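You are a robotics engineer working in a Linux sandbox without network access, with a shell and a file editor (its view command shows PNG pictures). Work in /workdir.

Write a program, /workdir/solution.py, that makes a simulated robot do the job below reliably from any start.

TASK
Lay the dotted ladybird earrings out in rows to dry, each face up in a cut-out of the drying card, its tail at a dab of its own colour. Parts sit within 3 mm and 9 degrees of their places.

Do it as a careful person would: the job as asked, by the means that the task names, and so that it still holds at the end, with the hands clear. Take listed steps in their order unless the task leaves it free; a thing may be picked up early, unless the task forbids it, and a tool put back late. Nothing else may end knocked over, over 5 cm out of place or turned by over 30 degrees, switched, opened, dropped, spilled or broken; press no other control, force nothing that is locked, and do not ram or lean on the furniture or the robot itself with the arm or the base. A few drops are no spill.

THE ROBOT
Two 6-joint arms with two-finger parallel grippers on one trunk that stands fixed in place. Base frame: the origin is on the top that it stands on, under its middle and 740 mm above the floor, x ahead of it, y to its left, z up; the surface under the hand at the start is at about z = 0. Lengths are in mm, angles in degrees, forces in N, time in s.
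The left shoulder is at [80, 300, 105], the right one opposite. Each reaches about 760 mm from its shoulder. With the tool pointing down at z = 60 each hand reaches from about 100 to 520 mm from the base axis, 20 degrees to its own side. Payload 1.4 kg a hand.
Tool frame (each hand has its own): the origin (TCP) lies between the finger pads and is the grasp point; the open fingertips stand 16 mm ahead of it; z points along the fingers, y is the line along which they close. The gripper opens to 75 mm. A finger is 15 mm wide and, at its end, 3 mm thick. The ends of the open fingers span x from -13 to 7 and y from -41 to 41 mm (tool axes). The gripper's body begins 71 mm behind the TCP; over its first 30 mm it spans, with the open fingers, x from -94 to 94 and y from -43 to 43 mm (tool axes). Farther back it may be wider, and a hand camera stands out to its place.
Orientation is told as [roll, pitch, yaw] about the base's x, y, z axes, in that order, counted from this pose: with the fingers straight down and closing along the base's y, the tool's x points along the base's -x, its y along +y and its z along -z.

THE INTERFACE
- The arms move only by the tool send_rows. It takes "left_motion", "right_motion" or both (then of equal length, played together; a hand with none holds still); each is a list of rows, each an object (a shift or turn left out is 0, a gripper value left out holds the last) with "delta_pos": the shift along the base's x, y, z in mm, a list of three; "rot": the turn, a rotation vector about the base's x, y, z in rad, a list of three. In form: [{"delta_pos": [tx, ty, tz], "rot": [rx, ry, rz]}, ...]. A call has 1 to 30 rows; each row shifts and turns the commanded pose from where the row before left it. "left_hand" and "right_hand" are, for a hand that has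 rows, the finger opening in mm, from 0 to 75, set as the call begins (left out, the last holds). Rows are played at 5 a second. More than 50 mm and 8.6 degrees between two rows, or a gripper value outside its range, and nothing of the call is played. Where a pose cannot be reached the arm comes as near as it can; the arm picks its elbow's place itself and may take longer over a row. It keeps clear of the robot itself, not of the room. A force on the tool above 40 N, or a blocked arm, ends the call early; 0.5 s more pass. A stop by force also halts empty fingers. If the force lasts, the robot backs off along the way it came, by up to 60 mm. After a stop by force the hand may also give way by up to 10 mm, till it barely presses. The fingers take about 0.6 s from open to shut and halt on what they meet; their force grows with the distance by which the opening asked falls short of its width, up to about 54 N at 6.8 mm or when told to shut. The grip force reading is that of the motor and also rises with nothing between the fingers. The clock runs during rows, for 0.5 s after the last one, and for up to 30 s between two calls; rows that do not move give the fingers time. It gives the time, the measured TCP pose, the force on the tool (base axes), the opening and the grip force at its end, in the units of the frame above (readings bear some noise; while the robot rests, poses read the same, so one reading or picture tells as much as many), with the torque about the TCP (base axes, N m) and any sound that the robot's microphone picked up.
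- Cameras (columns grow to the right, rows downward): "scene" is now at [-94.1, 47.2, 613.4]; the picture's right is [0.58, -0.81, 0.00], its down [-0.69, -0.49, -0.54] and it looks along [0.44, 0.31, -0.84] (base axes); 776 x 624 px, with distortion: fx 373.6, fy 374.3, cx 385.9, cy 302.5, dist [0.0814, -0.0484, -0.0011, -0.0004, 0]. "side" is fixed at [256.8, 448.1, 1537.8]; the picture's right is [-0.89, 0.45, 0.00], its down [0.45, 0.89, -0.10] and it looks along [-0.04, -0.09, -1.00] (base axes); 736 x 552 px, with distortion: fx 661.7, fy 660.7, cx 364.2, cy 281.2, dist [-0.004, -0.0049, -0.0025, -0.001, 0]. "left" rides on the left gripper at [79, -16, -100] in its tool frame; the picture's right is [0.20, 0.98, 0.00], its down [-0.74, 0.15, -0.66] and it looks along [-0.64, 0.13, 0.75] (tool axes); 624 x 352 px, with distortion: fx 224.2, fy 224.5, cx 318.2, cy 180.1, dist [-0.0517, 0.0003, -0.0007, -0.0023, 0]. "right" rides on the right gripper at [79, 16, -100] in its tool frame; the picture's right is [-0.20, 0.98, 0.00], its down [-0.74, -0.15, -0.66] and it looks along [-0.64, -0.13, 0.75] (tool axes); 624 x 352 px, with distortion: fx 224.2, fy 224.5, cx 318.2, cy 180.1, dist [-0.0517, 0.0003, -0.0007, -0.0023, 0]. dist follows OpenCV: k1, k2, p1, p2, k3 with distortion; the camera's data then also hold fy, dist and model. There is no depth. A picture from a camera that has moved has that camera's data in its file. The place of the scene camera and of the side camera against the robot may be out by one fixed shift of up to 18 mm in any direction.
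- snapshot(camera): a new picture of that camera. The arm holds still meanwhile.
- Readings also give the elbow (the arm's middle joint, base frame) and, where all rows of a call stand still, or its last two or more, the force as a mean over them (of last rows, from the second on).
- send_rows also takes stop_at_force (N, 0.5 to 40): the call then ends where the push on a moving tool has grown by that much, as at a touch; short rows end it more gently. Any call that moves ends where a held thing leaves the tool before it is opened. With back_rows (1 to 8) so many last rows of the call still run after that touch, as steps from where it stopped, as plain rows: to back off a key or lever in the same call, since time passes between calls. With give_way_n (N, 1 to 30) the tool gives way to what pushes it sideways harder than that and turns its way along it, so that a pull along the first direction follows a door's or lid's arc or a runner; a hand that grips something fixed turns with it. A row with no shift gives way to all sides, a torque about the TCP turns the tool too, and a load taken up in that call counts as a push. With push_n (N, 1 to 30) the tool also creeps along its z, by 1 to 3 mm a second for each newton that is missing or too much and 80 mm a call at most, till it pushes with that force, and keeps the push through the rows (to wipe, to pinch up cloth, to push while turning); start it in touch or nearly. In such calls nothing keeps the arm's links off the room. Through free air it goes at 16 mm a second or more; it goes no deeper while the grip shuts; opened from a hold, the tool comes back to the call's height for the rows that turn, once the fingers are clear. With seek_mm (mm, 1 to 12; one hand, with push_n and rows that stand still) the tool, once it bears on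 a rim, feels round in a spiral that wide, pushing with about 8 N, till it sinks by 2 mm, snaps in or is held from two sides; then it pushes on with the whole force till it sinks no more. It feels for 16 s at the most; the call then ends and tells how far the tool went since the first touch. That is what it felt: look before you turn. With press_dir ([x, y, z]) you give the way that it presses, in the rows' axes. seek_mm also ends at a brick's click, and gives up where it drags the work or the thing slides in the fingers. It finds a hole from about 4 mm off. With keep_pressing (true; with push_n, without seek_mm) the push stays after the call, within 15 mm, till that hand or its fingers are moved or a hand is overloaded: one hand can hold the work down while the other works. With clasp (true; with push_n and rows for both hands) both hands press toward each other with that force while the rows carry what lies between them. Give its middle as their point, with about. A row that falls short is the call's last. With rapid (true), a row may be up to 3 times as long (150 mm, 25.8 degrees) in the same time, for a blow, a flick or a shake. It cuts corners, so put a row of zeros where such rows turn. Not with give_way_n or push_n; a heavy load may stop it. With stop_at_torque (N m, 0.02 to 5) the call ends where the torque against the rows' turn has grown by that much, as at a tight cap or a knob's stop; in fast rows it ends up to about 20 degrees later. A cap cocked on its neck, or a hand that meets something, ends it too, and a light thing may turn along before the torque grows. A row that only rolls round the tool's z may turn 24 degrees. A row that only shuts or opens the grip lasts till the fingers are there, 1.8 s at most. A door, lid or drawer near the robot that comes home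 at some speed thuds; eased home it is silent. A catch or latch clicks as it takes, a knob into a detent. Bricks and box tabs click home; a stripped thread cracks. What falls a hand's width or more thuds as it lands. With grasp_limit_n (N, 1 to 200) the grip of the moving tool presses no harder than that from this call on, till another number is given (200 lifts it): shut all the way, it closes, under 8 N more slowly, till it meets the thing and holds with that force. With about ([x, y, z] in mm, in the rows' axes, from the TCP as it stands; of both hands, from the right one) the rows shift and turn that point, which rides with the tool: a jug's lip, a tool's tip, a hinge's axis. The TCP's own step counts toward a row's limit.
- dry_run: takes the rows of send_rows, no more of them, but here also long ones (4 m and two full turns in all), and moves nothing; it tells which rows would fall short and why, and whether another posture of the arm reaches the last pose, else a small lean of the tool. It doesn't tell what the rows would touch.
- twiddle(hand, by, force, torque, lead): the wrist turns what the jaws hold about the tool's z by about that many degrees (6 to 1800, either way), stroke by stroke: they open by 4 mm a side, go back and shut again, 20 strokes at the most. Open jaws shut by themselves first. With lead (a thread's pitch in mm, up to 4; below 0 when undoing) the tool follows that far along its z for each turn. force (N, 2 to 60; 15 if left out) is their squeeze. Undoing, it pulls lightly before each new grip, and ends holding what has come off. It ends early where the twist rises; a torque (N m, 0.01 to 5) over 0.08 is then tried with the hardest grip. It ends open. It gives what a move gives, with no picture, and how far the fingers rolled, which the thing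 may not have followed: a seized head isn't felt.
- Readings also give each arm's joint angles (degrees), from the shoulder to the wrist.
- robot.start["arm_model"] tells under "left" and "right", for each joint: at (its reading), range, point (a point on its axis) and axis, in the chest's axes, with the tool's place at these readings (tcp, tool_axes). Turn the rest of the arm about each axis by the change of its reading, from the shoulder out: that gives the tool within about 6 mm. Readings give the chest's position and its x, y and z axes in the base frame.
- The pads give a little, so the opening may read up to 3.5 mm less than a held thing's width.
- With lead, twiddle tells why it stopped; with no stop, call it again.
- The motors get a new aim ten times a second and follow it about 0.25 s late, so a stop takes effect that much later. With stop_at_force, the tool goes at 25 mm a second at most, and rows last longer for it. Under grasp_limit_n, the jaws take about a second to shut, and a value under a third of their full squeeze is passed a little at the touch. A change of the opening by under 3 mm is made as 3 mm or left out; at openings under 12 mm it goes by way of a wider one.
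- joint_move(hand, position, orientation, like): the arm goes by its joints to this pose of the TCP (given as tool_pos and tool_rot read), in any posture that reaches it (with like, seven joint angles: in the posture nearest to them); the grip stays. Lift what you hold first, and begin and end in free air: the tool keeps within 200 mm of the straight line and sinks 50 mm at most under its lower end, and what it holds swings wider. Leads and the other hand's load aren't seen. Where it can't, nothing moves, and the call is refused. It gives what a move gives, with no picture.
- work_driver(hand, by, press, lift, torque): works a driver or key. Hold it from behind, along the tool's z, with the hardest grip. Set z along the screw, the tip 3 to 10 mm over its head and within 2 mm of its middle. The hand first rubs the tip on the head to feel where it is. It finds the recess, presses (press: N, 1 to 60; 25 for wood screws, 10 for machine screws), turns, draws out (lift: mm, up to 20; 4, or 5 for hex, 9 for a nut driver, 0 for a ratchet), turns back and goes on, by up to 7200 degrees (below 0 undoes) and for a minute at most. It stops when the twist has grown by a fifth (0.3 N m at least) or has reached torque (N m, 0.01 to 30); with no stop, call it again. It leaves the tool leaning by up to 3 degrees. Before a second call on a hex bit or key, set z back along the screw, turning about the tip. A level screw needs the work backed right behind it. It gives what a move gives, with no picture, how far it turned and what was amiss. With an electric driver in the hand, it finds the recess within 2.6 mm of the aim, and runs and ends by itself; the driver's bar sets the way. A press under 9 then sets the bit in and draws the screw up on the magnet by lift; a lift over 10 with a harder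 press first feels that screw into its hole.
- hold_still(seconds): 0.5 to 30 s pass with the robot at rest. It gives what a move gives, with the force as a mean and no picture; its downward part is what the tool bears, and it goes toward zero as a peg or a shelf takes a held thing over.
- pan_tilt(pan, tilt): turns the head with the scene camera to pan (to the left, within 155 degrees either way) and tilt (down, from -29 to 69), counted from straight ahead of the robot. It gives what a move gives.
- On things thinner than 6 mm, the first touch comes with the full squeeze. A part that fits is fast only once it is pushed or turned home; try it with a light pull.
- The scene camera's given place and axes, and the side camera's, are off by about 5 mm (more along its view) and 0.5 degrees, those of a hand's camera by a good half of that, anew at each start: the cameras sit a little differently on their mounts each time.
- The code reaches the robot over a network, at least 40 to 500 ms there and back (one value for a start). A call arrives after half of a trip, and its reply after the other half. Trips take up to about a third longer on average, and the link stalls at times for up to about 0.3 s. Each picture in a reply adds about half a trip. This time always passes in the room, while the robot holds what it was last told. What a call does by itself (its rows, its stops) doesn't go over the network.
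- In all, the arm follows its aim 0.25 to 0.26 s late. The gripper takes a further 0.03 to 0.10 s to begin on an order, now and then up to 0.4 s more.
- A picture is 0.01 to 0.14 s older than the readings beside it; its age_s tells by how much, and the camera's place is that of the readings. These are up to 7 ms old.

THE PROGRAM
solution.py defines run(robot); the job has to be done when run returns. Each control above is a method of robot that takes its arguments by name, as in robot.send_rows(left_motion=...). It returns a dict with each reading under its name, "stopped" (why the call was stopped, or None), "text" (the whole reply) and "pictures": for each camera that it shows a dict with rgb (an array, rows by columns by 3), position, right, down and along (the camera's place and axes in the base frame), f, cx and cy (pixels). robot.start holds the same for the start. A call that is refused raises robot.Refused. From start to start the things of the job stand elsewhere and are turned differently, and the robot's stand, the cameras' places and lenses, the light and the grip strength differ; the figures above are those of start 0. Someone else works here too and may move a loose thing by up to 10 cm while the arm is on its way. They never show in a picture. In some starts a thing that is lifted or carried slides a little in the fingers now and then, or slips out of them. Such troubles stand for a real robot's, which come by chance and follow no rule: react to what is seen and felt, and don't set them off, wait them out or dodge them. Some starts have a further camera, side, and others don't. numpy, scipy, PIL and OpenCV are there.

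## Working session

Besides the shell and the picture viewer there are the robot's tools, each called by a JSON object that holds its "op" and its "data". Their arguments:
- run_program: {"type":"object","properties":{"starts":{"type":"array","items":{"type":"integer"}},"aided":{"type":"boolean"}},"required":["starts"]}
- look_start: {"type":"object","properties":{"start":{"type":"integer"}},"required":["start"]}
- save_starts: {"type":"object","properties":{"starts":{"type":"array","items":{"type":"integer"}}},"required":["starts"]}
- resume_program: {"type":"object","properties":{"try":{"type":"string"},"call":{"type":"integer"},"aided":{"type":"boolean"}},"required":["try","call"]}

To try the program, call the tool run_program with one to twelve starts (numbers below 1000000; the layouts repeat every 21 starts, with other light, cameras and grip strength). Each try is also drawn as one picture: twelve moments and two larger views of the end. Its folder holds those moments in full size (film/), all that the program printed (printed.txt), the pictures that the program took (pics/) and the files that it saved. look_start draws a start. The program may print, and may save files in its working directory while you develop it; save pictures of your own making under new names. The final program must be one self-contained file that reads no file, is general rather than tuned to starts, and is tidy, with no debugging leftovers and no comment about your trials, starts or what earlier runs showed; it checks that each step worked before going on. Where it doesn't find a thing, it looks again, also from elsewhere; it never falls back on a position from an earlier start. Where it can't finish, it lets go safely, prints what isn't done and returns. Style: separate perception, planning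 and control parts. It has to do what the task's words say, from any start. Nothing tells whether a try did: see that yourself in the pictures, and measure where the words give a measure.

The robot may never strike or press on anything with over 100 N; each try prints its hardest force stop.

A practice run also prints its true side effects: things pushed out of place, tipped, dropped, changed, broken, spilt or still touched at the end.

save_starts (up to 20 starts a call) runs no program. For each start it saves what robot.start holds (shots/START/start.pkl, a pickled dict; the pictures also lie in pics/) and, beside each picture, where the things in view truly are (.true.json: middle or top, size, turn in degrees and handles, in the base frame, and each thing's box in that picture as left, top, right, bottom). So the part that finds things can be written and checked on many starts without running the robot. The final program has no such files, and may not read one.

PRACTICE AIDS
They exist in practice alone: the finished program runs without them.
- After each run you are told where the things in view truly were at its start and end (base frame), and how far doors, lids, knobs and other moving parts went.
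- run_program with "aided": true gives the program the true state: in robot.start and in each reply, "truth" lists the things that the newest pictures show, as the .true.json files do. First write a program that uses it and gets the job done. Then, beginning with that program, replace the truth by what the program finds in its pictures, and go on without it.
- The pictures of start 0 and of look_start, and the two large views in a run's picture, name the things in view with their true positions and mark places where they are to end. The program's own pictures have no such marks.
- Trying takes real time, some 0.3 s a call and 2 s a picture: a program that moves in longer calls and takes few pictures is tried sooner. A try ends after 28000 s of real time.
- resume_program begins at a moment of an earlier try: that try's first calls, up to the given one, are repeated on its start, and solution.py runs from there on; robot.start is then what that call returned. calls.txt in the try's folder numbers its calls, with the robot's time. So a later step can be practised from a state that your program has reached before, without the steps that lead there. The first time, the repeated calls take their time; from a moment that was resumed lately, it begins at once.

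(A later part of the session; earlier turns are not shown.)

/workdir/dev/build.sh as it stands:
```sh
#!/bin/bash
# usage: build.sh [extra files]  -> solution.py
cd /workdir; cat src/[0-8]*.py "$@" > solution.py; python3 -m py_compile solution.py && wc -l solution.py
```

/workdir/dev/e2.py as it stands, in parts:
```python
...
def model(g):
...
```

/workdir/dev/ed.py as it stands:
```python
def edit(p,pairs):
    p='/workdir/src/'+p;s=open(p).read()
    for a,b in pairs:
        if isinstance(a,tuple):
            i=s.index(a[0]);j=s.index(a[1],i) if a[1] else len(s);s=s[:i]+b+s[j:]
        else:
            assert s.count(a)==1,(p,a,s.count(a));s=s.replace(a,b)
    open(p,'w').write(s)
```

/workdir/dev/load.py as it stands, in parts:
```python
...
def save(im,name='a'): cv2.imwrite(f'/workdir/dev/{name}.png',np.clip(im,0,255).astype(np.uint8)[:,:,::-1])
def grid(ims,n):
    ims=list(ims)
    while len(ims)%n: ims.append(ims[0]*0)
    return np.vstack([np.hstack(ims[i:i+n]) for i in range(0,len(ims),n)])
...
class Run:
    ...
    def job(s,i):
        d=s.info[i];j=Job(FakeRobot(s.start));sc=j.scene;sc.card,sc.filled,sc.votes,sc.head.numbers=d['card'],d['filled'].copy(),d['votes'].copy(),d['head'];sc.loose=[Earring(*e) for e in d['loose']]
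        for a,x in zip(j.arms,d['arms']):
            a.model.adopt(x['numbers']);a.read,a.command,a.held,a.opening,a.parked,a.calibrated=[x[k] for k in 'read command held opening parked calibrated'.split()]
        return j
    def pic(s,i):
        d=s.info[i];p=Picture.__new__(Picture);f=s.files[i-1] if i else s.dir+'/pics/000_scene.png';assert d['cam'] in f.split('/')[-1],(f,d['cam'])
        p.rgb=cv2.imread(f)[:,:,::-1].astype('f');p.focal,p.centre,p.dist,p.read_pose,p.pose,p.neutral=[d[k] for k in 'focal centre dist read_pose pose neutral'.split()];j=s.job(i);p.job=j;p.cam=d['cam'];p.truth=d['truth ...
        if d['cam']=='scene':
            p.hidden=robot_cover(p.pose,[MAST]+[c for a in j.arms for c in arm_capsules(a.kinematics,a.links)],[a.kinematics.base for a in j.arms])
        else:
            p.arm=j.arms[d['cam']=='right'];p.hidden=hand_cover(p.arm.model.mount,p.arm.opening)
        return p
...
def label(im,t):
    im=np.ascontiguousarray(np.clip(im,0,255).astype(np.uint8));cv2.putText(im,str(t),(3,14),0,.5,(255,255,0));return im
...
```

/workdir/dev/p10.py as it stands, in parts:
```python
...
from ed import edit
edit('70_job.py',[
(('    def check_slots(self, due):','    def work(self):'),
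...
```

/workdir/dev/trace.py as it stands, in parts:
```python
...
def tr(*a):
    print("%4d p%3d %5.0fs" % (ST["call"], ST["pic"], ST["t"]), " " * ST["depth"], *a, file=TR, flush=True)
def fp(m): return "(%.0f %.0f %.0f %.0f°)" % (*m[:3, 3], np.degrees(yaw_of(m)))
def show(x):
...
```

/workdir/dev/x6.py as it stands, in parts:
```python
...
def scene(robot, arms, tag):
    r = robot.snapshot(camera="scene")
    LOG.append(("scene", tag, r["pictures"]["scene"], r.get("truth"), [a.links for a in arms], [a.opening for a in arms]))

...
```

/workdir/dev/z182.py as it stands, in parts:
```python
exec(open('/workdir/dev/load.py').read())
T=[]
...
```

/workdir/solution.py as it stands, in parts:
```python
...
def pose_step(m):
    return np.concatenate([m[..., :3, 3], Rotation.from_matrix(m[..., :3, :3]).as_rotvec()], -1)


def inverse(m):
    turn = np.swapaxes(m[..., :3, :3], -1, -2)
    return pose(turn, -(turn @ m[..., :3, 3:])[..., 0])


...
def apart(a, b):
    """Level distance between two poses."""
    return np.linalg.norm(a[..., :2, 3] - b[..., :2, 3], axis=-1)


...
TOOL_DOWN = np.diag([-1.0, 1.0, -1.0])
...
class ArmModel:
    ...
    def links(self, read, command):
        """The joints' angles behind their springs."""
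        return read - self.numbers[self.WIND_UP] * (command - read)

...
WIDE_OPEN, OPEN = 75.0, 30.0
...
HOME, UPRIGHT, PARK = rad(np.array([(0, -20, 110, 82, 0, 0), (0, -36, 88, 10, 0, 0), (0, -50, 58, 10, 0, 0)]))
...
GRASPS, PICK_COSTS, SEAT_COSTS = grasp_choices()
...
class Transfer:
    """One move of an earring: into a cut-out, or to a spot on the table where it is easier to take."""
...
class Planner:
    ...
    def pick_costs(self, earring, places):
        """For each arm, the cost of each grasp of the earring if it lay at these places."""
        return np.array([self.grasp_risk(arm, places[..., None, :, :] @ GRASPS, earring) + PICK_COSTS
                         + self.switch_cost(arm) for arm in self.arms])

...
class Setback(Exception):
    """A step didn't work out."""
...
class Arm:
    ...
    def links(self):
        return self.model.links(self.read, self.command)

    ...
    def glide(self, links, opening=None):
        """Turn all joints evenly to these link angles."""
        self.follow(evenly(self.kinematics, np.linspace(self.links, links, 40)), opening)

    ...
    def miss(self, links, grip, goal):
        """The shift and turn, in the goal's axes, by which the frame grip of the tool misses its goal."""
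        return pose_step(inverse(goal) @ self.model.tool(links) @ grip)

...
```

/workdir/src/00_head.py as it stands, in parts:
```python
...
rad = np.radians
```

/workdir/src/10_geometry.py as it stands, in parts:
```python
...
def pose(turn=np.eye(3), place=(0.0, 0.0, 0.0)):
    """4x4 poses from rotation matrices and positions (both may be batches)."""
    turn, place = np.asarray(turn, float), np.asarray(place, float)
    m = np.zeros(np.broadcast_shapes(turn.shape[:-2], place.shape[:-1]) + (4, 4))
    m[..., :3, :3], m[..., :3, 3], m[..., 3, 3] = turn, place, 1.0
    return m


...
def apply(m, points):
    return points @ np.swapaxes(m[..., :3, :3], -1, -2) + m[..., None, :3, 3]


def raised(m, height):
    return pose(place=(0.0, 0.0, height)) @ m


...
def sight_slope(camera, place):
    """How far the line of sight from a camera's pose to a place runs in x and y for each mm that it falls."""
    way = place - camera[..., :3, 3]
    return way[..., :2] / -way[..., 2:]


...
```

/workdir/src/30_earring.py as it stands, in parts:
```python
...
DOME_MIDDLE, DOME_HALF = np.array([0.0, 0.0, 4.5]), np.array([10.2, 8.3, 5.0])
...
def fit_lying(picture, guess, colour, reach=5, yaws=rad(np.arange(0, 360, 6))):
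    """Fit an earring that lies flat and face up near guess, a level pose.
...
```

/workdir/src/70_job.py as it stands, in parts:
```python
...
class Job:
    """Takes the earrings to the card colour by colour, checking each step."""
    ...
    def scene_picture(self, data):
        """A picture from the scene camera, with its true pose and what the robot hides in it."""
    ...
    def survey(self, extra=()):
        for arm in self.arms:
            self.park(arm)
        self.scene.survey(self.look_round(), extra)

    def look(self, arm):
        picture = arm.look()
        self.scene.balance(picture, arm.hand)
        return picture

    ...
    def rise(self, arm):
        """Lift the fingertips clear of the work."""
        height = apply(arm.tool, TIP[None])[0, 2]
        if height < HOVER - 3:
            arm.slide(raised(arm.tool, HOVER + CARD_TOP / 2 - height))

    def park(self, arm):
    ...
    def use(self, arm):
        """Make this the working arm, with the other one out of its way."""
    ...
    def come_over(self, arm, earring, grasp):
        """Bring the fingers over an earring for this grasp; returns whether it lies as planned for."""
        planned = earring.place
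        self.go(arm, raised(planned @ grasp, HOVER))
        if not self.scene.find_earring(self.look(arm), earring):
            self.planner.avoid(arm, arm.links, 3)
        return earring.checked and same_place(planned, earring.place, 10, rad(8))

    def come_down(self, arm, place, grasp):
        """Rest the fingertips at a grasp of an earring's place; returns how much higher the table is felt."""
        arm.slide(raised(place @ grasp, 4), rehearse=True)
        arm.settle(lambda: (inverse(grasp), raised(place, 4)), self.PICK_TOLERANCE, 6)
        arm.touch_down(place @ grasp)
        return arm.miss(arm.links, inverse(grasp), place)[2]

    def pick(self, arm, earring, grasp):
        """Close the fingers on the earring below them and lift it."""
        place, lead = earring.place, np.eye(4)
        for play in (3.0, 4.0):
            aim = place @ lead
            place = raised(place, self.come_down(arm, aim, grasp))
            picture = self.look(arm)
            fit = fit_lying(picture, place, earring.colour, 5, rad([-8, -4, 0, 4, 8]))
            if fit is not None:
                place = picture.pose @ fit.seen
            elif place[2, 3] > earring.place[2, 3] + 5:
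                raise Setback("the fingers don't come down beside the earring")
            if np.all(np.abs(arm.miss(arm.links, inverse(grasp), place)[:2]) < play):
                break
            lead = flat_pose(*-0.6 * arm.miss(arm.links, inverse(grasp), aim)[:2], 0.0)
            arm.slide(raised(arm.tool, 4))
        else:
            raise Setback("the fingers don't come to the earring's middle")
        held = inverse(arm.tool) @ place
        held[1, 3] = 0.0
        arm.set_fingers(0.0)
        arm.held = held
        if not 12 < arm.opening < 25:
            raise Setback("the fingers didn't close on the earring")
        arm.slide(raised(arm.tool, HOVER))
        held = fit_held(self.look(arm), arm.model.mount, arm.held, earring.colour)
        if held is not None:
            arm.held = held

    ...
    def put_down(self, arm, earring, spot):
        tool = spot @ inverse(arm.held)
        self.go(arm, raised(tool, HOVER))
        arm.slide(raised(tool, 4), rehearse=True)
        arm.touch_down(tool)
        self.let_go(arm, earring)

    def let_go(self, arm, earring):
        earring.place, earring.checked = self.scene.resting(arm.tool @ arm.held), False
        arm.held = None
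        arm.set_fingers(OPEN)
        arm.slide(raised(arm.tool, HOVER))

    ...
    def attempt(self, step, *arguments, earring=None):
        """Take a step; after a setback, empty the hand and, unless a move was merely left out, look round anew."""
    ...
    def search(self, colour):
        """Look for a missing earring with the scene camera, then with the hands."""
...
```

View /workdir/dev/a.png

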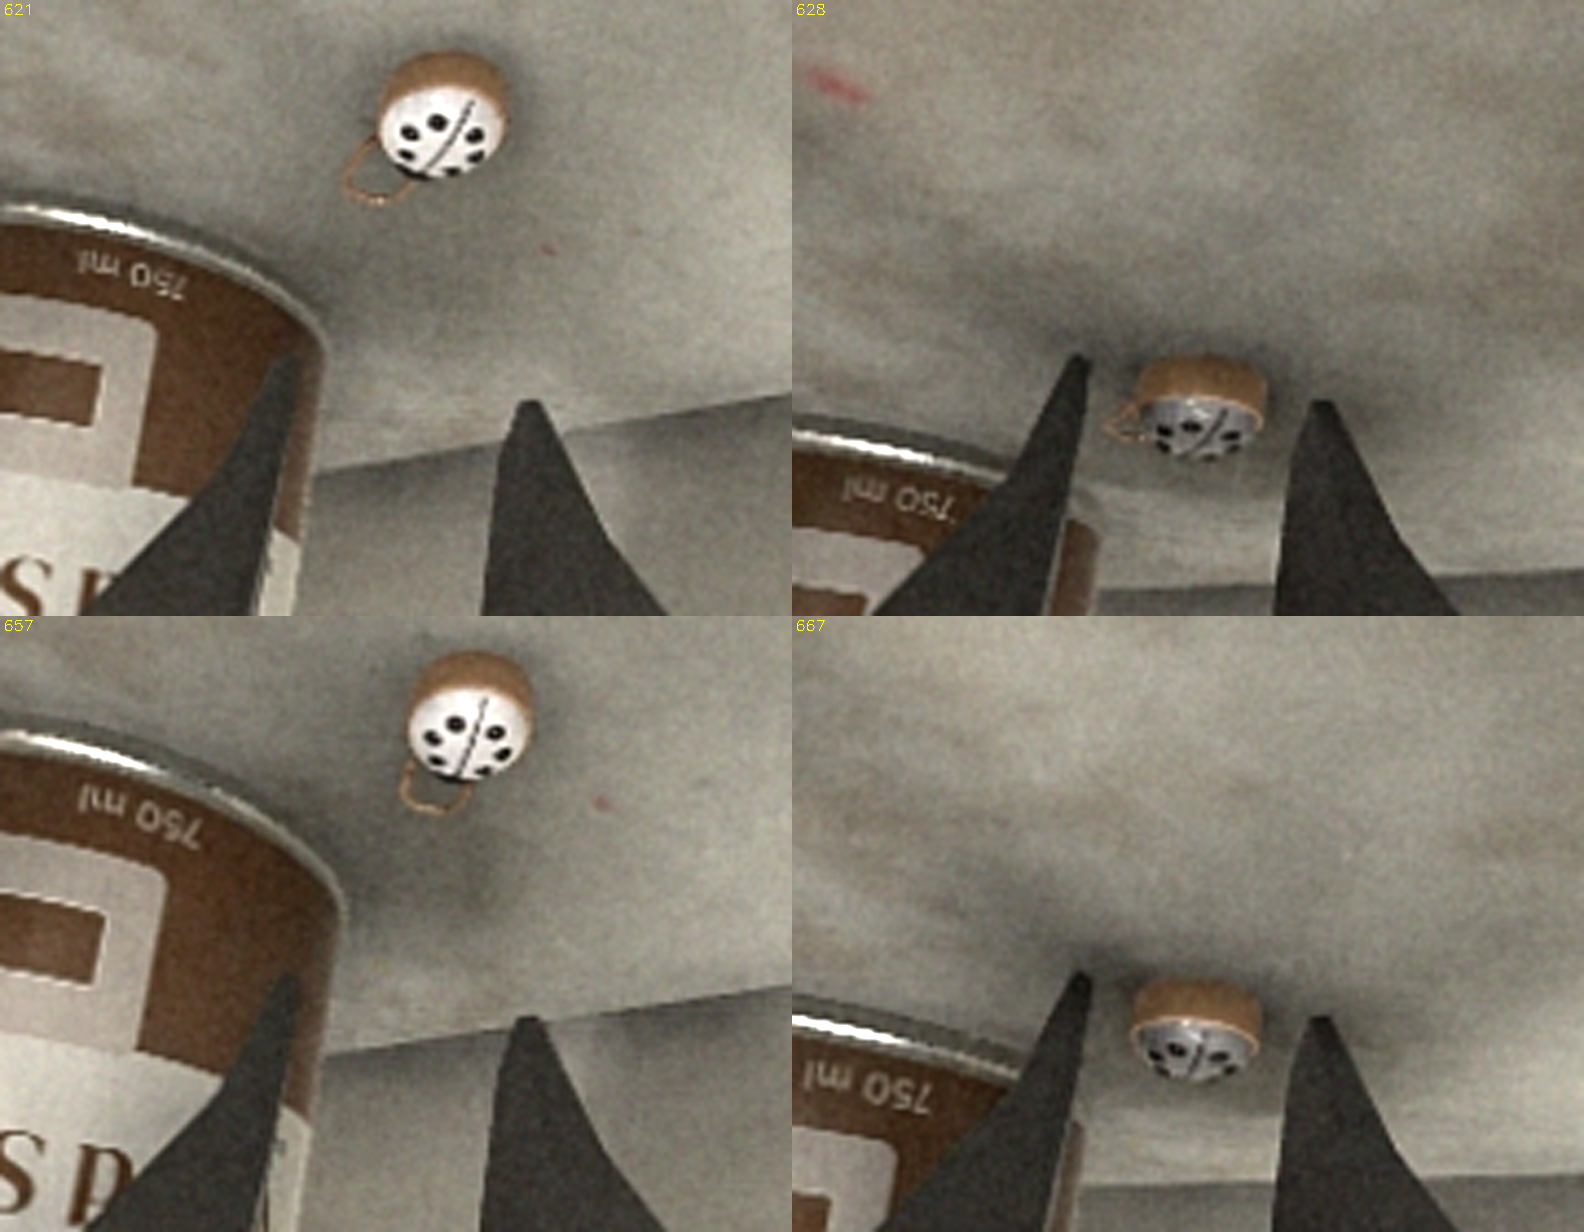

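```bash
cd /workdir; cat > dev/steep.py <<'E'
import glob,re,collections
stat=collections.defaultdict(lambda:[0,0])
for f in sorted(glob.glob('/workdir/runs/0[12]*_start*/trace.txt')+glob.glob('/workdir/runs/030*/trace.txt')):
    run=f.split('/')[-2]
    if int(run[:3])<14: continue
    L=open(f).read().split('\n');T=None
    for i,l in enumerate(L):
        m=re.search(r'transfer -> T\[(\w+) (g|DRAG)\((-?\d+),(-?\d+)\) cost ([\d.]+)',l)
        if m: T=m
        if re.search(r's +pick ',l) and T:
            bad=None
            for l2 in L[i+1:i+8]:
                if '! pick' in l2: bad=l2.split('! pick')[1];break
                if re.search(r's +(seat|put_down) ',l2): break
            p=int(T[4]);stat[p][0]+=1;stat[p][1]+=bad is not None
            if p<-30 or (bad and 'close' in bad): print(run,l[:20],T[0][12:],l.split('pick')[1][:45],bad)
print(sorted(stat.items()))
E
python3 dev/steep.py; grep -l resume dev/*.py; cat src/40_model.py
```

```text
021_start10  374 p107   570s   p T[left g(-0,-0) cost 2.5  left green(28 439 0 -157°) h1 (0 0 16 180°)  Setback("the fingers didn't close on the earring")
021_start14  601 p187   922s   p T[left g(13,-38) cost 20.8  left white(500 707 0 20°) h1 (-6 -1 16 -167°  Setback("the fingers don't come to the earring's middle")
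021_start14  644 p194  1003s   p T[left g(-0,-45) cost 29.6  left white(499 708 0 21°) h3 (-8 0 16 180°)  Setback("the fingers don't come to the earring's middle")
021_start14  681 p201  1075s   p T[left g(-0,-45) cost 41.8  left white(501 701 0 24°) h5 (-8 0 16 180°)  Setback("the fingers don't come to the earring's middle")
021_start14  714 p208  1143s   p T[left g(13,-38) cost 49.7  left white(503 700 0 23°) h7 (-6 -1 16 -167° None
021_start15  218 p 66   316s   p T[right g(78,-45) cost 23.8  right yellow(450 99 0 -87°) h1 (-2 -8 16 -10  Setback("the fingers didn't close on the earring")
021_start20  516 p167   757s   p T[right g(-154,-45) cost 19.4  right green(417 -309 0 178°) h1 (7 4 16 26°) None
021_start20  569 p181   832s   p T[right g(-0,-45) cost 11.5  right white(394 -270 0 34°) h1 (-8 0 16 180° None
021_start4  375 p113   569s   p T[left g(-0,-38) cost 10.2  left yellow(428 294 0 -9°) h1 (-6 0 16 180°) None
021_start6  713 p224  1156s   p T[right g(-154,-45) cost 24.2  right green(545 -293 0 151°) h1 (7 4 16 26°) None
021_start6  791 p246  1284s   p T[right g(180,-45) cost 11.7  right white(462 -227 0 171°) h1 (8 -0 16 -0°  Setback("the fingers don't come to the earring's middle")
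021_start6  926 p282  1524s   p T[right g(-167,-38) cost 23.4  right white(461 -226 0 171°) h3 (6 1 16 13°) None
022_start1  678 p216  1155s   p T[right g(180,-45) cost 13.0  right white(412 5 0 179°) h1 (8 -0 16 -0°) None
022_start12  328 p 81   544s   p T[left g(-13,-10) cost 3.6  left red(187 401 0 137°) h9 (0 -0 17 167°)  Setback("the fingers didn't close on the earring")
022_start14  673 p205  1022s   p T[left g(13,-38) cost 21.6  left white(503 710 0 20°) h1 (-6 -1 16 -167° None
022_start17  557 p171   747s   p T[left g(180,-38) cost 14.7  left white(351 651 0 -91°) h1 (6 -0 16 -0°) None
022_start18  349 p114   547s   p T[left g(180,-45) cost 17.7  left yellow(460 207 0 120°) h1 (8 -0 16 -0°) None
022_start9  407 p122   600s   p T[left g(-0,-38) cost 12.4  left green(439 -22 0 -12°) h1 (-6 0 16 180°) None
023_start30  180 p 52   371s   p T[left g(13,-10) cost 11.3  left red(197 -52 0 -4°) h1 (0 0 17 -167°)  Setback("the fingers didn't close on the earring")
023_start30  486 p147   934s   p T[left g(-0,-38) cost 12.4  left green(431 -51 0 -13°) h1 (-6 0 16 180°)  Setback("the fingers didn't close on the earring")
023_start30  525 p156  1028s   p T[left g(13,-38) cost 15.4  left green(448 -54 0 -20°) h1 (-6 -1 16 -167  Setback("the fingers didn't close on the earring")
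023_start34  273 p 74   475s   p T[left g(-0,-38) cost 9.7  left yellow(380 413 0 -12°) h1 (-6 0 16 180° None
023_start37  176 p 52   270s   p T[right g(-0,-10) cost 3.0  right yellow(166 165 0 65°) h1 (0 0 17 180°)  Setback("the fingers didn't close on the earring")
023_start37  605 p183   886s   p T[right g(180,-45) cost 14.8  right white(508 -294 0 -177°) h1 (8 -0 16 -0 None
024_start45  262 p 74   524s   p T[left g(13,-10) cost 4.9  left yellow(403 374 0 16°) h1 (0 0 17 -167°)  Setback("the fingers didn't close on the earring")
024_start56  587 p175   905s   p T[left g(13,-38) cost 26.8  left white(484 696 0 20°) h1 (-6 -1 16 -167° None
029_start161  542 p165   910s   p T[left g(13,-38) cost 27.9  left white(490 694 0 19°) h1 (-6 -1 16 -167° None
[(-45, [10, 4]), (-38, [12, 3]), (-29, [38, 0]), (-20, [88, 1]), (-10, [217, 11]), (0, [531, 2]), (10, [204, 1]), (20, [119, 1]), (29, [70, 1]), (33, [34, 0])]


# ======================================================================================
# Perception: where the hands and the cameras truly are
# ======================================================================================

def read_tool(reading, hand):
    turn = Rotation.from_euler("xyz", reading[hand + "_tool_rot"], degrees=True).as_matrix()
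    return pose(turn @ TOOL_DOWN, reading[hand + "_tool_pos"])


class HeadModel:
    """The scene camera's pose, corrected for its seat and height so that its pictures agree."""

    SPREAD = np.r_[5, 5, 8, rad([0.5] * 3), 10]
    VIEW_NOISE = np.r_[1.0, 1.0, 1.5, rad([0.3, 0.3, 0.15])]

    def __init__(self):
        self.numbers = np.zeros(7)

    def camera(self, read_pose):
        return raised(read_pose @ step_pose(self.numbers[:6]), self.numbers[6])

    def calibrate(self, views):
        """Fit the numbers to views of the card, each (the camera's pose as read, the card as seen)."""
        read, seen = (np.array(part) for part in zip(*views))
        first = levelled(read[0] @ seen[0], CARD_TOP)

        def residuals(x):
            self.numbers = self.SPREAD * x[:7]
            misses = pose_step(inverse(first @ flat_pose(*x[7:])) @ self.camera(read) @ seen)
            return np.r_[x[:7], (misses / self.VIEW_NOISE).ravel()]

        residuals(least_squares(residuals, np.zeros(10), loss="soft_l1", f_scale=2.0, max_nfev=30).x)


class ArmModel:
    """The true poses of one hand and its camera, from the joints as read and as commanded.

    Its numbers: the joints' zero offsets, their wind-up under the motors' pull, their sag
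    under the hand's weight, the place and lean of the stand, and the camera's seat.
    "True" means true to the table as the scene camera shows it.
    """

    OFFSET, WIND_UP, SAG, STAND, SEAT = np.split(np.arange(28), [6, 12, 17, 22])
    USUAL = np.r_[np.zeros(6), 0.45, 0.075, 0.09, 0.16, 0.12, 0.11,
                  rad([0.0015, 0.0011, 0.0057, 0.0057, 0.0057]), np.zeros(11)]
    SPREAD = np.r_[rad([2, 1, 1, 3, 3, 3]), 0.15, 0.04, 0.04, 0.06, 0.06, 0.06,
                   rad([0.001, 0.001, 0.003, 0.003, 0.003]), 14, 14, 3, rad([0.7, 0.7]),
                   [2.5] * 3, rad([0.25] * 3)]
    VIEW_NOISE = np.r_[[0.5] * 3, rad([0.1] * 3)]
    HAND_MIDDLE = np.array([-40.0, 0.0, -100.0])

    def __init__(self, start, hand):
        self.kinematics = Kinematics(start, hand)
        self.read_mount = inverse(read_tool(start, hand)) @ Picture(start["pictures"][hand]).read_pose
        self.adopt(self.USUAL)

    def adopt(self, numbers):
        self.numbers = numbers
        self.mount = self.read_mount @ step_pose(numbers[self.SEAT])
        foot = pose(place=self.kinematics.base * (1, 1, 0))
        self.stand = foot @ step_pose(np.r_[numbers[self.STAND], 0]) @ inverse(foot)

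    def links(self, read, command):
        """The joints' angles behind their springs."""
        return read - self.numbers[self.WIND_UP] * (command - read)

    def levers(self, links):
        """The lever of the hand's weight about each joint but the first."""
        upper, fore, wrist, tool = self.kinematics.frames(links)
        middle = apply(tool, self.HAND_MIDDLE[None])[..., 0, :]
        centre = apply(tool, -WRIST_TO_TCP[None])[..., 0, :]
        axes = [(frame[..., :3, 3], frame[..., :3, 1]) for frame in (upper, fore, wrist)]
        axes += [(centre, wrist[..., :3, 0]), (centre, tool[..., :3, 2])]
        return np.stack([np.cross(middle - point, axis)[..., 2] for point, axis in axes], -1)

    def true_joints(self, links):
        joints = links + self.numbers[self.OFFSET]
        joints[..., 1:] += self.numbers[self.SAG] * self.levers(links)
        return joints

    def tool(self, links):
        return self.stand @ self.kinematics.tool(self.true_joints(links))

    def solve(self, tool):
        """The links' angles for true tool poses."""
        wanted = self.kinematics.joints(inverse(self.stand) @ tool)
        links = wanted - self.numbers[self.OFFSET]
        for _ in range(2):
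            links = links + wanted - self.true_joints(links)
        return links

    def calibrate(self, views, card, fingertips=None):
        """Fit the numbers to views of the card, each (read, command, the card as seen), and to the
        fingertips as seen; returns the root mean square miss of each view, in noise units."""
        read, command, seen = (np.array(part) for part in zip(*views))

        def misses():
            told = card @ inverse(self.mount @ seen)
            return pose_step(inverse(self.tool(self.links(read, command))) @ told) / self.VIEW_NOISE

        def residuals(x):
            self.adopt(self.USUAL + self.SPREAD * x)
            tips = [] if fingertips is None else (apply(self.mount, fingertips[None])[0] - TIP) / 0.25
            return np.r_[x, tips, misses().ravel()]

        residuals(least_squares(residuals, (self.numbers - self.USUAL) / self.SPREAD,
                                loss="soft_l1", f_scale=2.0, max_nfev=20, ftol=1e-3).x)
        return np.sqrt(np.mean(misses() ** 2, 1))
```

```bash
cd /workdir; cat > dev/steep2.py <<'E'
exec(open('/workdir/dev/load.py').read())
cases=[('021_start14',187),('021_start14',194),('021_start14',201),('021_start14',208),('021_start15',66),('021_start20',167),('021_start20',181),('021_start4',113),('021_start6',224),('021_start6',246),('021_start6',282),('022_start1',216),('022_start14',205),('022_start17',171),('022_start18',114),('022_start9',122),('023_start30',147),('023_start30',156),('023_start34',74),('023_start37',183),('024_start56',175),('029_start161',165)]
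T=[];out=[]
for run,i in cases:
    R=Run(run);h,t=R.pic(i),R.pic(i+1)
    line=[l for l in R.trace if ' pick ' in l and l[5:9]=='p%3d'%i][0]
    res=[l for l in R.trace[R.trace.index(line)+1:][:8] if '! pick' in l or ' seat ' in l or 'put_down' in l][0][18:].strip()[:52]
    x,y=[float(v) for v in re.search(r'\((-?\d+) (-?\d+) ',line).groups()]
    e=min(t.job.scene.loose,key=lambda e:np.hypot(*(e.place[:2,3]-(x,y))))
    tool=t.arm.tool
    corners=apply(tool,np.array([(xx,s*16.6,16) for xx in(-6.4,5.85) for s in(-1,1)]));felt=corners[:,2].min()
    low=corners[np.argsort(corners[:,2])[:2]].mean(0)
    slope=sight_slope(h.pose,e.place[:3,3]+DOME_MIDDLE);way=slope/np.linalg.norm(slope)
    ahead=(e.place[:2,3]-low[:2])@way
    corr=-felt*np.linalg.norm(slope)
    print('%-13s felt %5.1f slope %.2f  ahead planned %5.1f  +corr %5.1f  tipdz %.1f | %s'%(run,felt,np.linalg.norm(slope),ahead,ahead+corr,np.ptp(np.sort(corners[:,2])[:2]),res))
    T.append(label(cv2.resize(t.rgb[90:190,260:380]*1.3,None,fx=2.6,fy=2.6,interpolation=cv2.INTER_CUBIC),'%s %.1f %s'%(run[4:],ahead+corr,'X' if 'close' in res else '')))
save(grid(T,5))
E
python3 dev/steep2.py
```

```text
021_start14   felt   0.4 slope 1.63  ahead planned  -0.2  +corr  -0.9  tipdz 0.0 | ! pick Setback("the fingers don't come to the earrin
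021_start14   felt  -2.3 slope 2.13  ahead planned   0.8  +corr   5.7  tipdz 0.2 | ! pick Setback("the fingers don't come to the earrin
021_start14   felt  -2.1 slope 2.20  ahead planned   0.3  +corr   5.0  tipdz 0.2 | ! pick Setback("the fingers don't come to the earrin
021_start14   felt  -1.1 slope 1.67  ahead planned   1.1  +corr   2.9  tipdz 0.0 | put_down left white(503 700 0 23°) h7 (140 500 0 96°
021_start15   felt   1.7 slope 2.15  ahead planned  -1.4  +corr  -5.1  tipdz 0.3 | ! pick Setback("the fingers didn't close on the earr
021_start20   felt  -0.6 slope 2.27  ahead planned   0.1  +corr   1.5  tipdz 0.0 | put_down right green(417 -309 0 178°) h1 (220 -220 0
021_start20   felt  -0.5 slope 2.31  ahead planned   2.3  +corr   3.5  tipdz 0.0 | put_down right white(394 -270 0 34°) h1 (220 -220 0 
021_start4    felt  -0.9 slope 1.71  ahead planned   0.4  +corr   1.8  tipdz 0.1 | put_down left yellow(428 294 0 -9°) h1 (280 280 0 -7
021_start6    felt   1.6 slope 2.11  ahead planned  -0.6  +corr  -4.0  tipdz 0.0 | put_down right green(545 -293 0 151°) h1 (220 -180 0
021_start6    felt   1.3 slope 2.06  ahead planned  -0.5  +corr  -3.2  tipdz 0.0 | ! pick Setback("the fingers don't come to the earrin
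021_start6    felt   1.3 slope 1.62  ahead planned   0.9  +corr  -1.2  tipdz 0.0 | put_down right white(461 -226 0 171°) h3 (260 -160 0
022_start1    felt  -0.6 slope 2.06  ahead planned   1.4  +corr   2.6  tipdz 0.1 | put_down right white(412 5 0 179°) h1 (240 -140 0 -7
022_start14   felt  -0.8 slope 1.72  ahead planned   2.5  +corr   3.9  tipdz 0.1 | put_down left white(503 710 0 20°) h1 (140 500 0 96°
022_start17   felt  -0.9 slope 1.82  ahead planned   0.5  +corr   2.1  tipdz 0.2 | put_down left white(351 651 0 -91°) h1 (180 480 0 -9
022_start18   felt  -1.0 slope 2.02  ahead planned   1.7  +corr   3.7  tipdz 0.1 | put_down left yellow(460 207 0 120°) h1 (240 180 0 7
022_start9    felt  -4.1 slope 1.60  ahead planned   0.6  +corr   7.1  tipdz 0.2 | put_down left green(439 -22 0 -12°) h1 (160 100 0 -9
023_start30   felt  -4.1 slope 1.52  ahead planned  -1.1  +corr   5.1  tipdz 0.0 | ! pick Setback("the fingers didn't close on the earr
023_start30   felt  -3.9 slope 1.62  ahead planned   0.8  +corr   7.1  tipdz 0.1 | ! pick Setback("the fingers didn't close on the earr
023_start34   felt  -0.6 slope 1.69  ahead planned   1.0  +corr   2.0  tipdz 0.0 | put_down left yellow(380 413 0 -12°) h1 (140 160 0 -
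023_start37   felt  -1.8 slope 2.04  ahead planned   0.9  +corr   4.5  tipdz 0.0 | put_down right white(508 -294 0 -177°) h1 (240 -240 
024_start56   felt  -1.0 slope 1.58  ahead planned   2.0  +corr   3.6  tipdz 0.1 | put_down left white(484 696 0 20°) h1 (120 480 0 96°
029_start161  felt  -2.5 slope 1.50  ahead planned   1.6  +corr   5.4  tipdz 0.1 | put_down left white(490 694 0 19°) h1 (120 480 0 96°
```

View /workdir/dev/a.png

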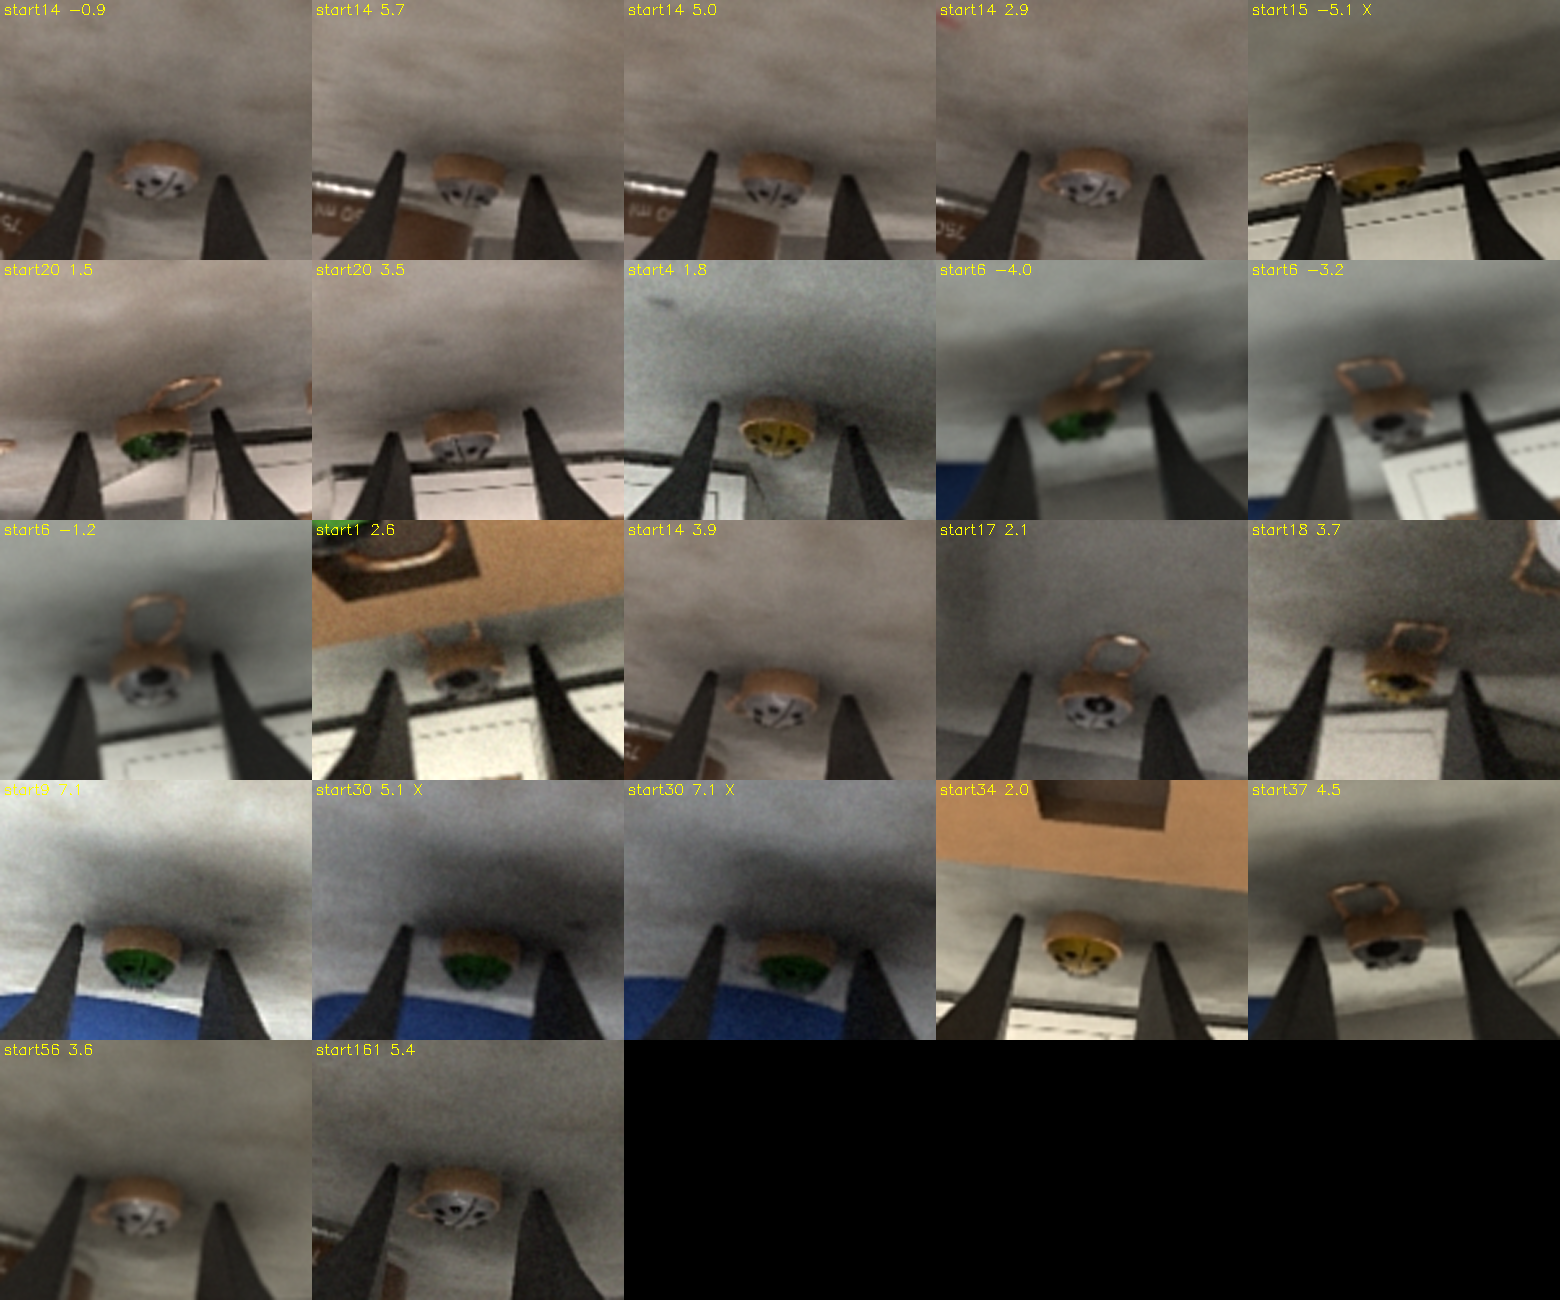

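```bash
cd /workdir; cat > dev/steep3.py <<'E'
exec(open('/workdir/dev/load.py').read())
from multiprocessing import Pool
def one(run):
    R=Run(run);T=None;out=[]
    for k,l in enumerate(R.trace):
        m=re.search(r'transfer -> T\[(\w+) (g|DRAG)\((-?\d+),(-?\d+)\)',l)
        if m:T=m
        if re.search(r's +pick ',l) and T and int(T[4])<=-20 and int(T[4])>-35:
            i=int(l[6:9]);h,t=R.pic(i),R.pic(i+1)
            x,y,z=[float(v) for v in re.search(r'\((-?\d+) (-?\d+) (-?\d+) ',l).groups()]
            if z: continue
            e=min(t.job.scene.loose,key=lambda e:np.hypot(*(e.place[:2,3]-(x,y))))
            corners=apply(t.arm.tool,np.array([(xx,s*16.6,16) for xx in(-6.4,5.85) for s in(-1,1)]));felt=corners[:,2].min()
            slope=sight_slope(h.pose,e.place[:3,3]+DOME_MIDDLE);way=slope/np.linalg.norm(slope)
            fit=fit_lying(t,raised(e.place,felt),e.colour,7,rad([-8,-4,0,4,8]))
            if fit is None: continue
            d=(t.pose@fit.seen-e.place)[:2,3]
            out.append((int(T[4]),felt,np.linalg.norm(slope),d@way,d@[-way[1],way[0]]))
    return out
runs=[f.split('/')[-2] for f in sorted(glob.glob('/workdir/runs/02[1-9]*/log.pkl')+glob.glob('/workdir/runs/030*/log.pkl'))]
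def safe(r):
    try: return one(r)
    except Exception as e: return []
with Pool(4) as p: A=np.array([o for r in p.map(safe,runs) for o in r])
for pitch in(-20,-29):
    a=A[A[:,0]==pitch];pred=-a[:,1]*a[:,2]
    print(pitch,len(a),'felt',a[:,1].mean().round(2),a[:,1].std().round(2),'measured mean/sd',a[:,3].mean().round(2),a[:,3].std().round(2),'fit',np.polyfit(pred,a[:,3],1),'r',np.corrcoef(pred,a[:,3])[0,1].round(2),'resid',(a[:,3]-pred).mean().round(2),(a[:,3]-pred).std().round(2),'lateral sd',a[:,4].std().round(2))
E
nproc; time python3 dev/steep3.py
```

```text
2
-20 75 felt -0.72 0.65 measured mean/sd 0.93 0.83 fit [1.06 0.21] r 0.79 resid 0.25 0.51 lateral sd 0.54
-29 37 felt -0.43 0.68 measured mean/sd 0.96 1.12 fit [1.12 0.36] r 0.85 resid 0.43 0.59 lateral sd 0.65
real	0m9.853s
user	0m16.512s
sys	0m1.324s
```

```bash
cd /workdir; cp -r src dev/old/src_v11; cp solution.py dev/old/solution_v11.py; cat > dev/x1.py <<'E'
import sys; sys.path.insert(0,'/workdir/dev')
from ed import edit
edit('70_job.py',[('''        """Close the fingers on the earring below them and lift it."""
        place, lead = earring.place, np.eye(4)
        for play in (3.0, 4.0):
            aim = place @ lead
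            place = raised(place, self.come_down(arm, aim, grasp))
            picture = self.look(arm)
            fit = fit_lying(picture, place, earring.colour, 5, rad([-8, -4, 0, 4, 8]))
            if fit is not None:
                place = picture.pose @ fit.seen
            elif place[2, 3] > earring.place[2, 3] + 5:
                raise Setback("the fingers don't come down beside the earring")
''','''        """Close the fingers on the earring below them and lift it.

        Where the resting hand can't make the earring out, it lies on the line of sight from above,
        at the height at which the table is felt.
        """
        place, lead = earring.place, np.eye(4)
        toward_camera = np.r_[-sight_slope(arm.tool @ arm.model.mount, place[:3, 3] + DOME_MIDDLE), 1.0]
        for play in (2.5, 3.0, 4.0):
            aim = place @ lead
            felt = self.come_down(arm, aim, grasp)
            picture = self.look(arm)
            fit = fit_lying(picture, raised(place, felt), earring.colour, 5, rad([-8, -4, 0, 4, 8]))
            place = picture.pose @ fit.seen if fit else pose(place=felt * toward_camera) @ place
            if fit is None and place[2, 3] > earring.place[2, 3] + 5:
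                raise Setback("the fingers don't come down beside the earring")
''')])
E
python3 dev/x1.py; sed -i 's/for play in (2.5, 3.0, 4.0):/for play in (3.0, 3.0, 4.0):/' src/70_job.py
cat > dev/only_steep.py <<'E'


# ---- development only: steep picks alone ----
_cd = Job.come_down
def cd(self, arm, place, grasp):
    r = _cd(self, arm, place, grasp); tr("come_down", fp(place), "felt %.1f" % r, "miss", arm.miss(arm.links, inverse(grasp), place)[:2]); return r
Job.come_down = cd
def pitch_of(t):
    m = t.grasp[:3, :3] @ TOOL_DOWN
    return np.degrees(np.arctan2(-m[2, 0], m[2, 2]))
def work(self):
    first = self.scene_picture(self.robot.start["pictures"]["scene"])
    for arm in self.arms:
        arm.glide(np.r_[arm.links[0], HOME[1:]], OPEN); arm.glide(HOME); arm.park()
    self.survey([first])
    self.attempt(self.use, min(self.arms, key=lambda arm: apart(pose(place=arm.kinematics.base), self.scene.card)))
    arm = next(a for a in self.arms if a.calibrated)
    far = sorted((e for e in self.scene.loose if 380 < np.linalg.norm(e.place[:2, 3] - arm.kinematics.base[:2]) < 620), key=lambda e: -np.linalg.norm(e.place[:2, 3] - arm.kinematics.base[:2]))
    plain, done = PICK_COSTS.copy(), 0
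    steep = np.array([pitch_of(Transfer(arm, g, 0)) < -33 for g in GRASPS])
    for e in far[:9]:
        if done >= 4: break
        self.attempt(self.inspect, e, earring=e)
        if not e.checked: continue
        for _ in range(2):
            costs = self.planner.pick_costs(e, e.place)[self.arms.index(arm)] + 1e4 * ~steep
            if costs.min() > 35: break
            grasp = GRASPS[costs.argmin()]; tr("transfer ->", show(Transfer(arm, grasp, costs.min())))
            try:
                self.use(arm)
                if not self.come_over(arm, e, grasp): continue
                self.pick(arm, e, grasp); done += 1
                print("held", show(e), "opening", arm.opening, pose_step(grasp @ arm.held)[:2])
                self.put_down(arm, e, e.place)
            except Setback as s:
                print("FAIL", show(e), repr(s)); done += 1
                if arm.held is not None: self.let_go(arm, e)
                self.rise(arm)
            break
Job.work = work
Job.report = lambda self: None
E
dev/build.sh dev/trace.py dev/only_steep.py; sed -n '/    def pick(/,/arm.held = held$/p' src/70_job.py
```

```text
2377 solution.py
    def pick(self, arm, earring, grasp):
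        """Close the fingers on the earring below them and lift it.

        Where the resting hand can't make the earring out, it lies on the line of sight from above,
        at the height at which the table is felt.
        """
        place, lead = earring.place, np.eye(4)
        toward_camera = np.r_[-sight_slope(arm.tool @ arm.model.mount, place[:3, 3] + DOME_MIDDLE), 1.0]
        for play in (3.0, 3.0, 4.0):
            aim = place @ lead
            felt = self.come_down(arm, aim, grasp)
            picture = self.look(arm)
            fit = fit_lying(picture, raised(place, felt), earring.colour, 5, rad([-8, -4, 0, 4, 8]))
            place = picture.pose @ fit.seen if fit else pose(place=felt * toward_camera) @ place
            if fit is None and place[2, 3] > earring.place[2, 3] + 5:
                raise Setback("the fingers don't come down beside the earring")
            if np.all(np.abs(arm.miss(arm.links, inverse(grasp), place)[:2]) < play):
                break
            lead = flat_pose(*-0.6 * arm.miss(arm.links, inverse(grasp), aim)[:2], 0.0)
            arm.slide(raised(arm.tool, 4))
        else:
            raise Setback("the fingers don't come to the earring's middle")
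        held = inverse(arm.tool) @ place
        held[1, 3] = 0.0
        arm.set_fingers(0.0)
        arm.held = held
```

{"op": "run_program", "data": {"starts": [182,161,30,14], "aided": true}}

```text
start 182: the simulator could not run this start; take another

start 161: the simulator could not run this start; take another

start 30: the simulator could not run this start; take another

start 14: the simulator could not run this start; take another
```

```bash
cd /workdir; ls runs | tail -6; ls -la runs/033* 2>/dev/null | head -20; df -h /workdir /tmp | cat; du -sh runs; free -m; ps aux --sort=-%cpu | head -5
```

```text
032_start183
032_start184
032_start185
032_start186
032_start187
032_start188
Filesystem      Size  Used Avail Use% Mounted on
/dev/vda        252G   16G   66G  19% /
/dev/vda        252G   16G   66G  19% /
13G	runs
               total        used        free      shared  buff/cache   available
Mem:            3984         420        2941          13         911        3564
Swap:              0           0           0
USER       PID %CPU %MEM    VSZ   RSS TTY      STAT START   TIME COMMAND
root         1  0.6  0.3  67356 15092 ?        S<Ll  2026   8:26 /process_api --firecracker-init --addr 0.0.0.0:2024 --max-ws-buffer-size 32768 --block-local-connections --log-vsock-port 5002 --control-vsock-port 5001 --listen-vsock-port 2024 --tcp-readiness-only --auth-required
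root     25691  0.1  0.0      0     0 ?        I    00:00   0:00 [kdamond.0]
root        15  0.0  0.0      0     0 ?        I     2026   0:18 [rcu_preempt]
```

{"op": "run_program", "data": {"starts": [203], "aided": true}}

```text
start 203: the program ran to its end; ended at 526 s after 266 calls; force stops 0; side effects: none; picture: runs/034_start203/film.png
truly, at the start (base frame, mm): drying card middle [270.0, 351.0, 6.0], turned -90.0 degrees; red ladybird earring middle [275.0, 141.0, 5.0], turned -153.0 degrees; red ladybird earring middle [24.0, 157.0, 5.0], turned -141.0 degrees; yellow ladybird earring middle [198.0, 769.0, 5.0], turned -142.0 degrees; yellow ladybird earring middle [145.0, 623.0, 5.0], turned 153.0 degrees; green ladybird earring middle [104.0, 176.0, 5.0], turned 79.0 degrees; green ladybird earring middle [293.0, 696.0, 5.0], turned -106.0 degrees; white ladybird earring middle [449.0, 129.0, 5.0], turned -68.0 degrees; white ladybird earring middle [510.0, 705.0, 5.0], turned -70.0 degrees; green ladybird earring middle [413.0, 21.0, 5.0], turned -118.0 degrees; green ladybird earring middle [68.0, 476.0, 5.0], turned -144.0 degrees; white ladybird earring middle [446.0, 84.0, 5.0], turned -94.0 degrees; white ladybird earring middle [231.0, 565.0, 5.0], turned -156.0 degrees; red ladybird earring middle [281.0, 43.0, 5.0], turned 154.0 degrees; red ladybird earring middle [358.0, 156.0, 5.0], turned -123.0 degrees; yellow ladybird earring middle [378.0, 599.0, 5.0], turned -148.0 degrees
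truly, at the end (base frame, mm): drying card middle [270.0, 351.0, 6.0], turned -90.0 degrees; red ladybird earring middle [275.0, 141.0, 5.0], turned -153.0 degrees; red ladybird earring middle [24.0, 157.0, 5.0], turned -141.0 degrees; yellow ladybird earring middle [201.0, 767.0, 5.0], turned -139.0 degrees; yellow ladybird earring middle [145.0, 623.0, 5.0], turned 153.0 degrees; green ladybird earring middle [104.0, 176.0, 5.0], turned 79.0 degrees; green ladybird earring middle [288.0, 696.0, 5.0], turned -107.0 degrees; white ladybird earring middle [449.0, 129.0, 5.0], turned -68.0 degrees; white ladybird earring middle [501.0, 698.0, 5.0], turned -70.0 degrees; green ladybird earring middle [413.0, 21.0, 5.0], turned -118.0 degrees; green ladybird earring middle [68.0, 476.0, 5.0], turned -144.0 degrees; white ladybird earring middle [446.0, 84.0, 5.0], turned -94.0 degrees; white ladybird earring middle [231.0, 565.0, 5.0], turned -156.0 degrees; red ladybird earring middle [281.0, 43.0, 5.0], turned 154.0 degrees; red ladybird earring middle [358.0, 156.0, 5.0], turned -123.0 degrees; yellow ladybird earring middle [375.0, 601.0, 5.0], turned -147.0 degrees
held white(488 702 0 19°)c h0 opening 16.5 [1.96 1.15]
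held yellow(188 779 0 -54°)c h0 opening 17.8 [-0.5   0.04]
held green(276 706 0 -17°)c h0 opening 16.5 [2.02 1.24]
held yellow(366 618 0 -58°)c h0 opening 16.2 [3.98 1.44]
calls 266 pics 57 real 373 s cpu 28 {'pick': 4, 'drag': 0, 'seat': 0, 'put_down': 4, 'empty_hand': 0, 'search': 0, 'calibrate': 2}
```

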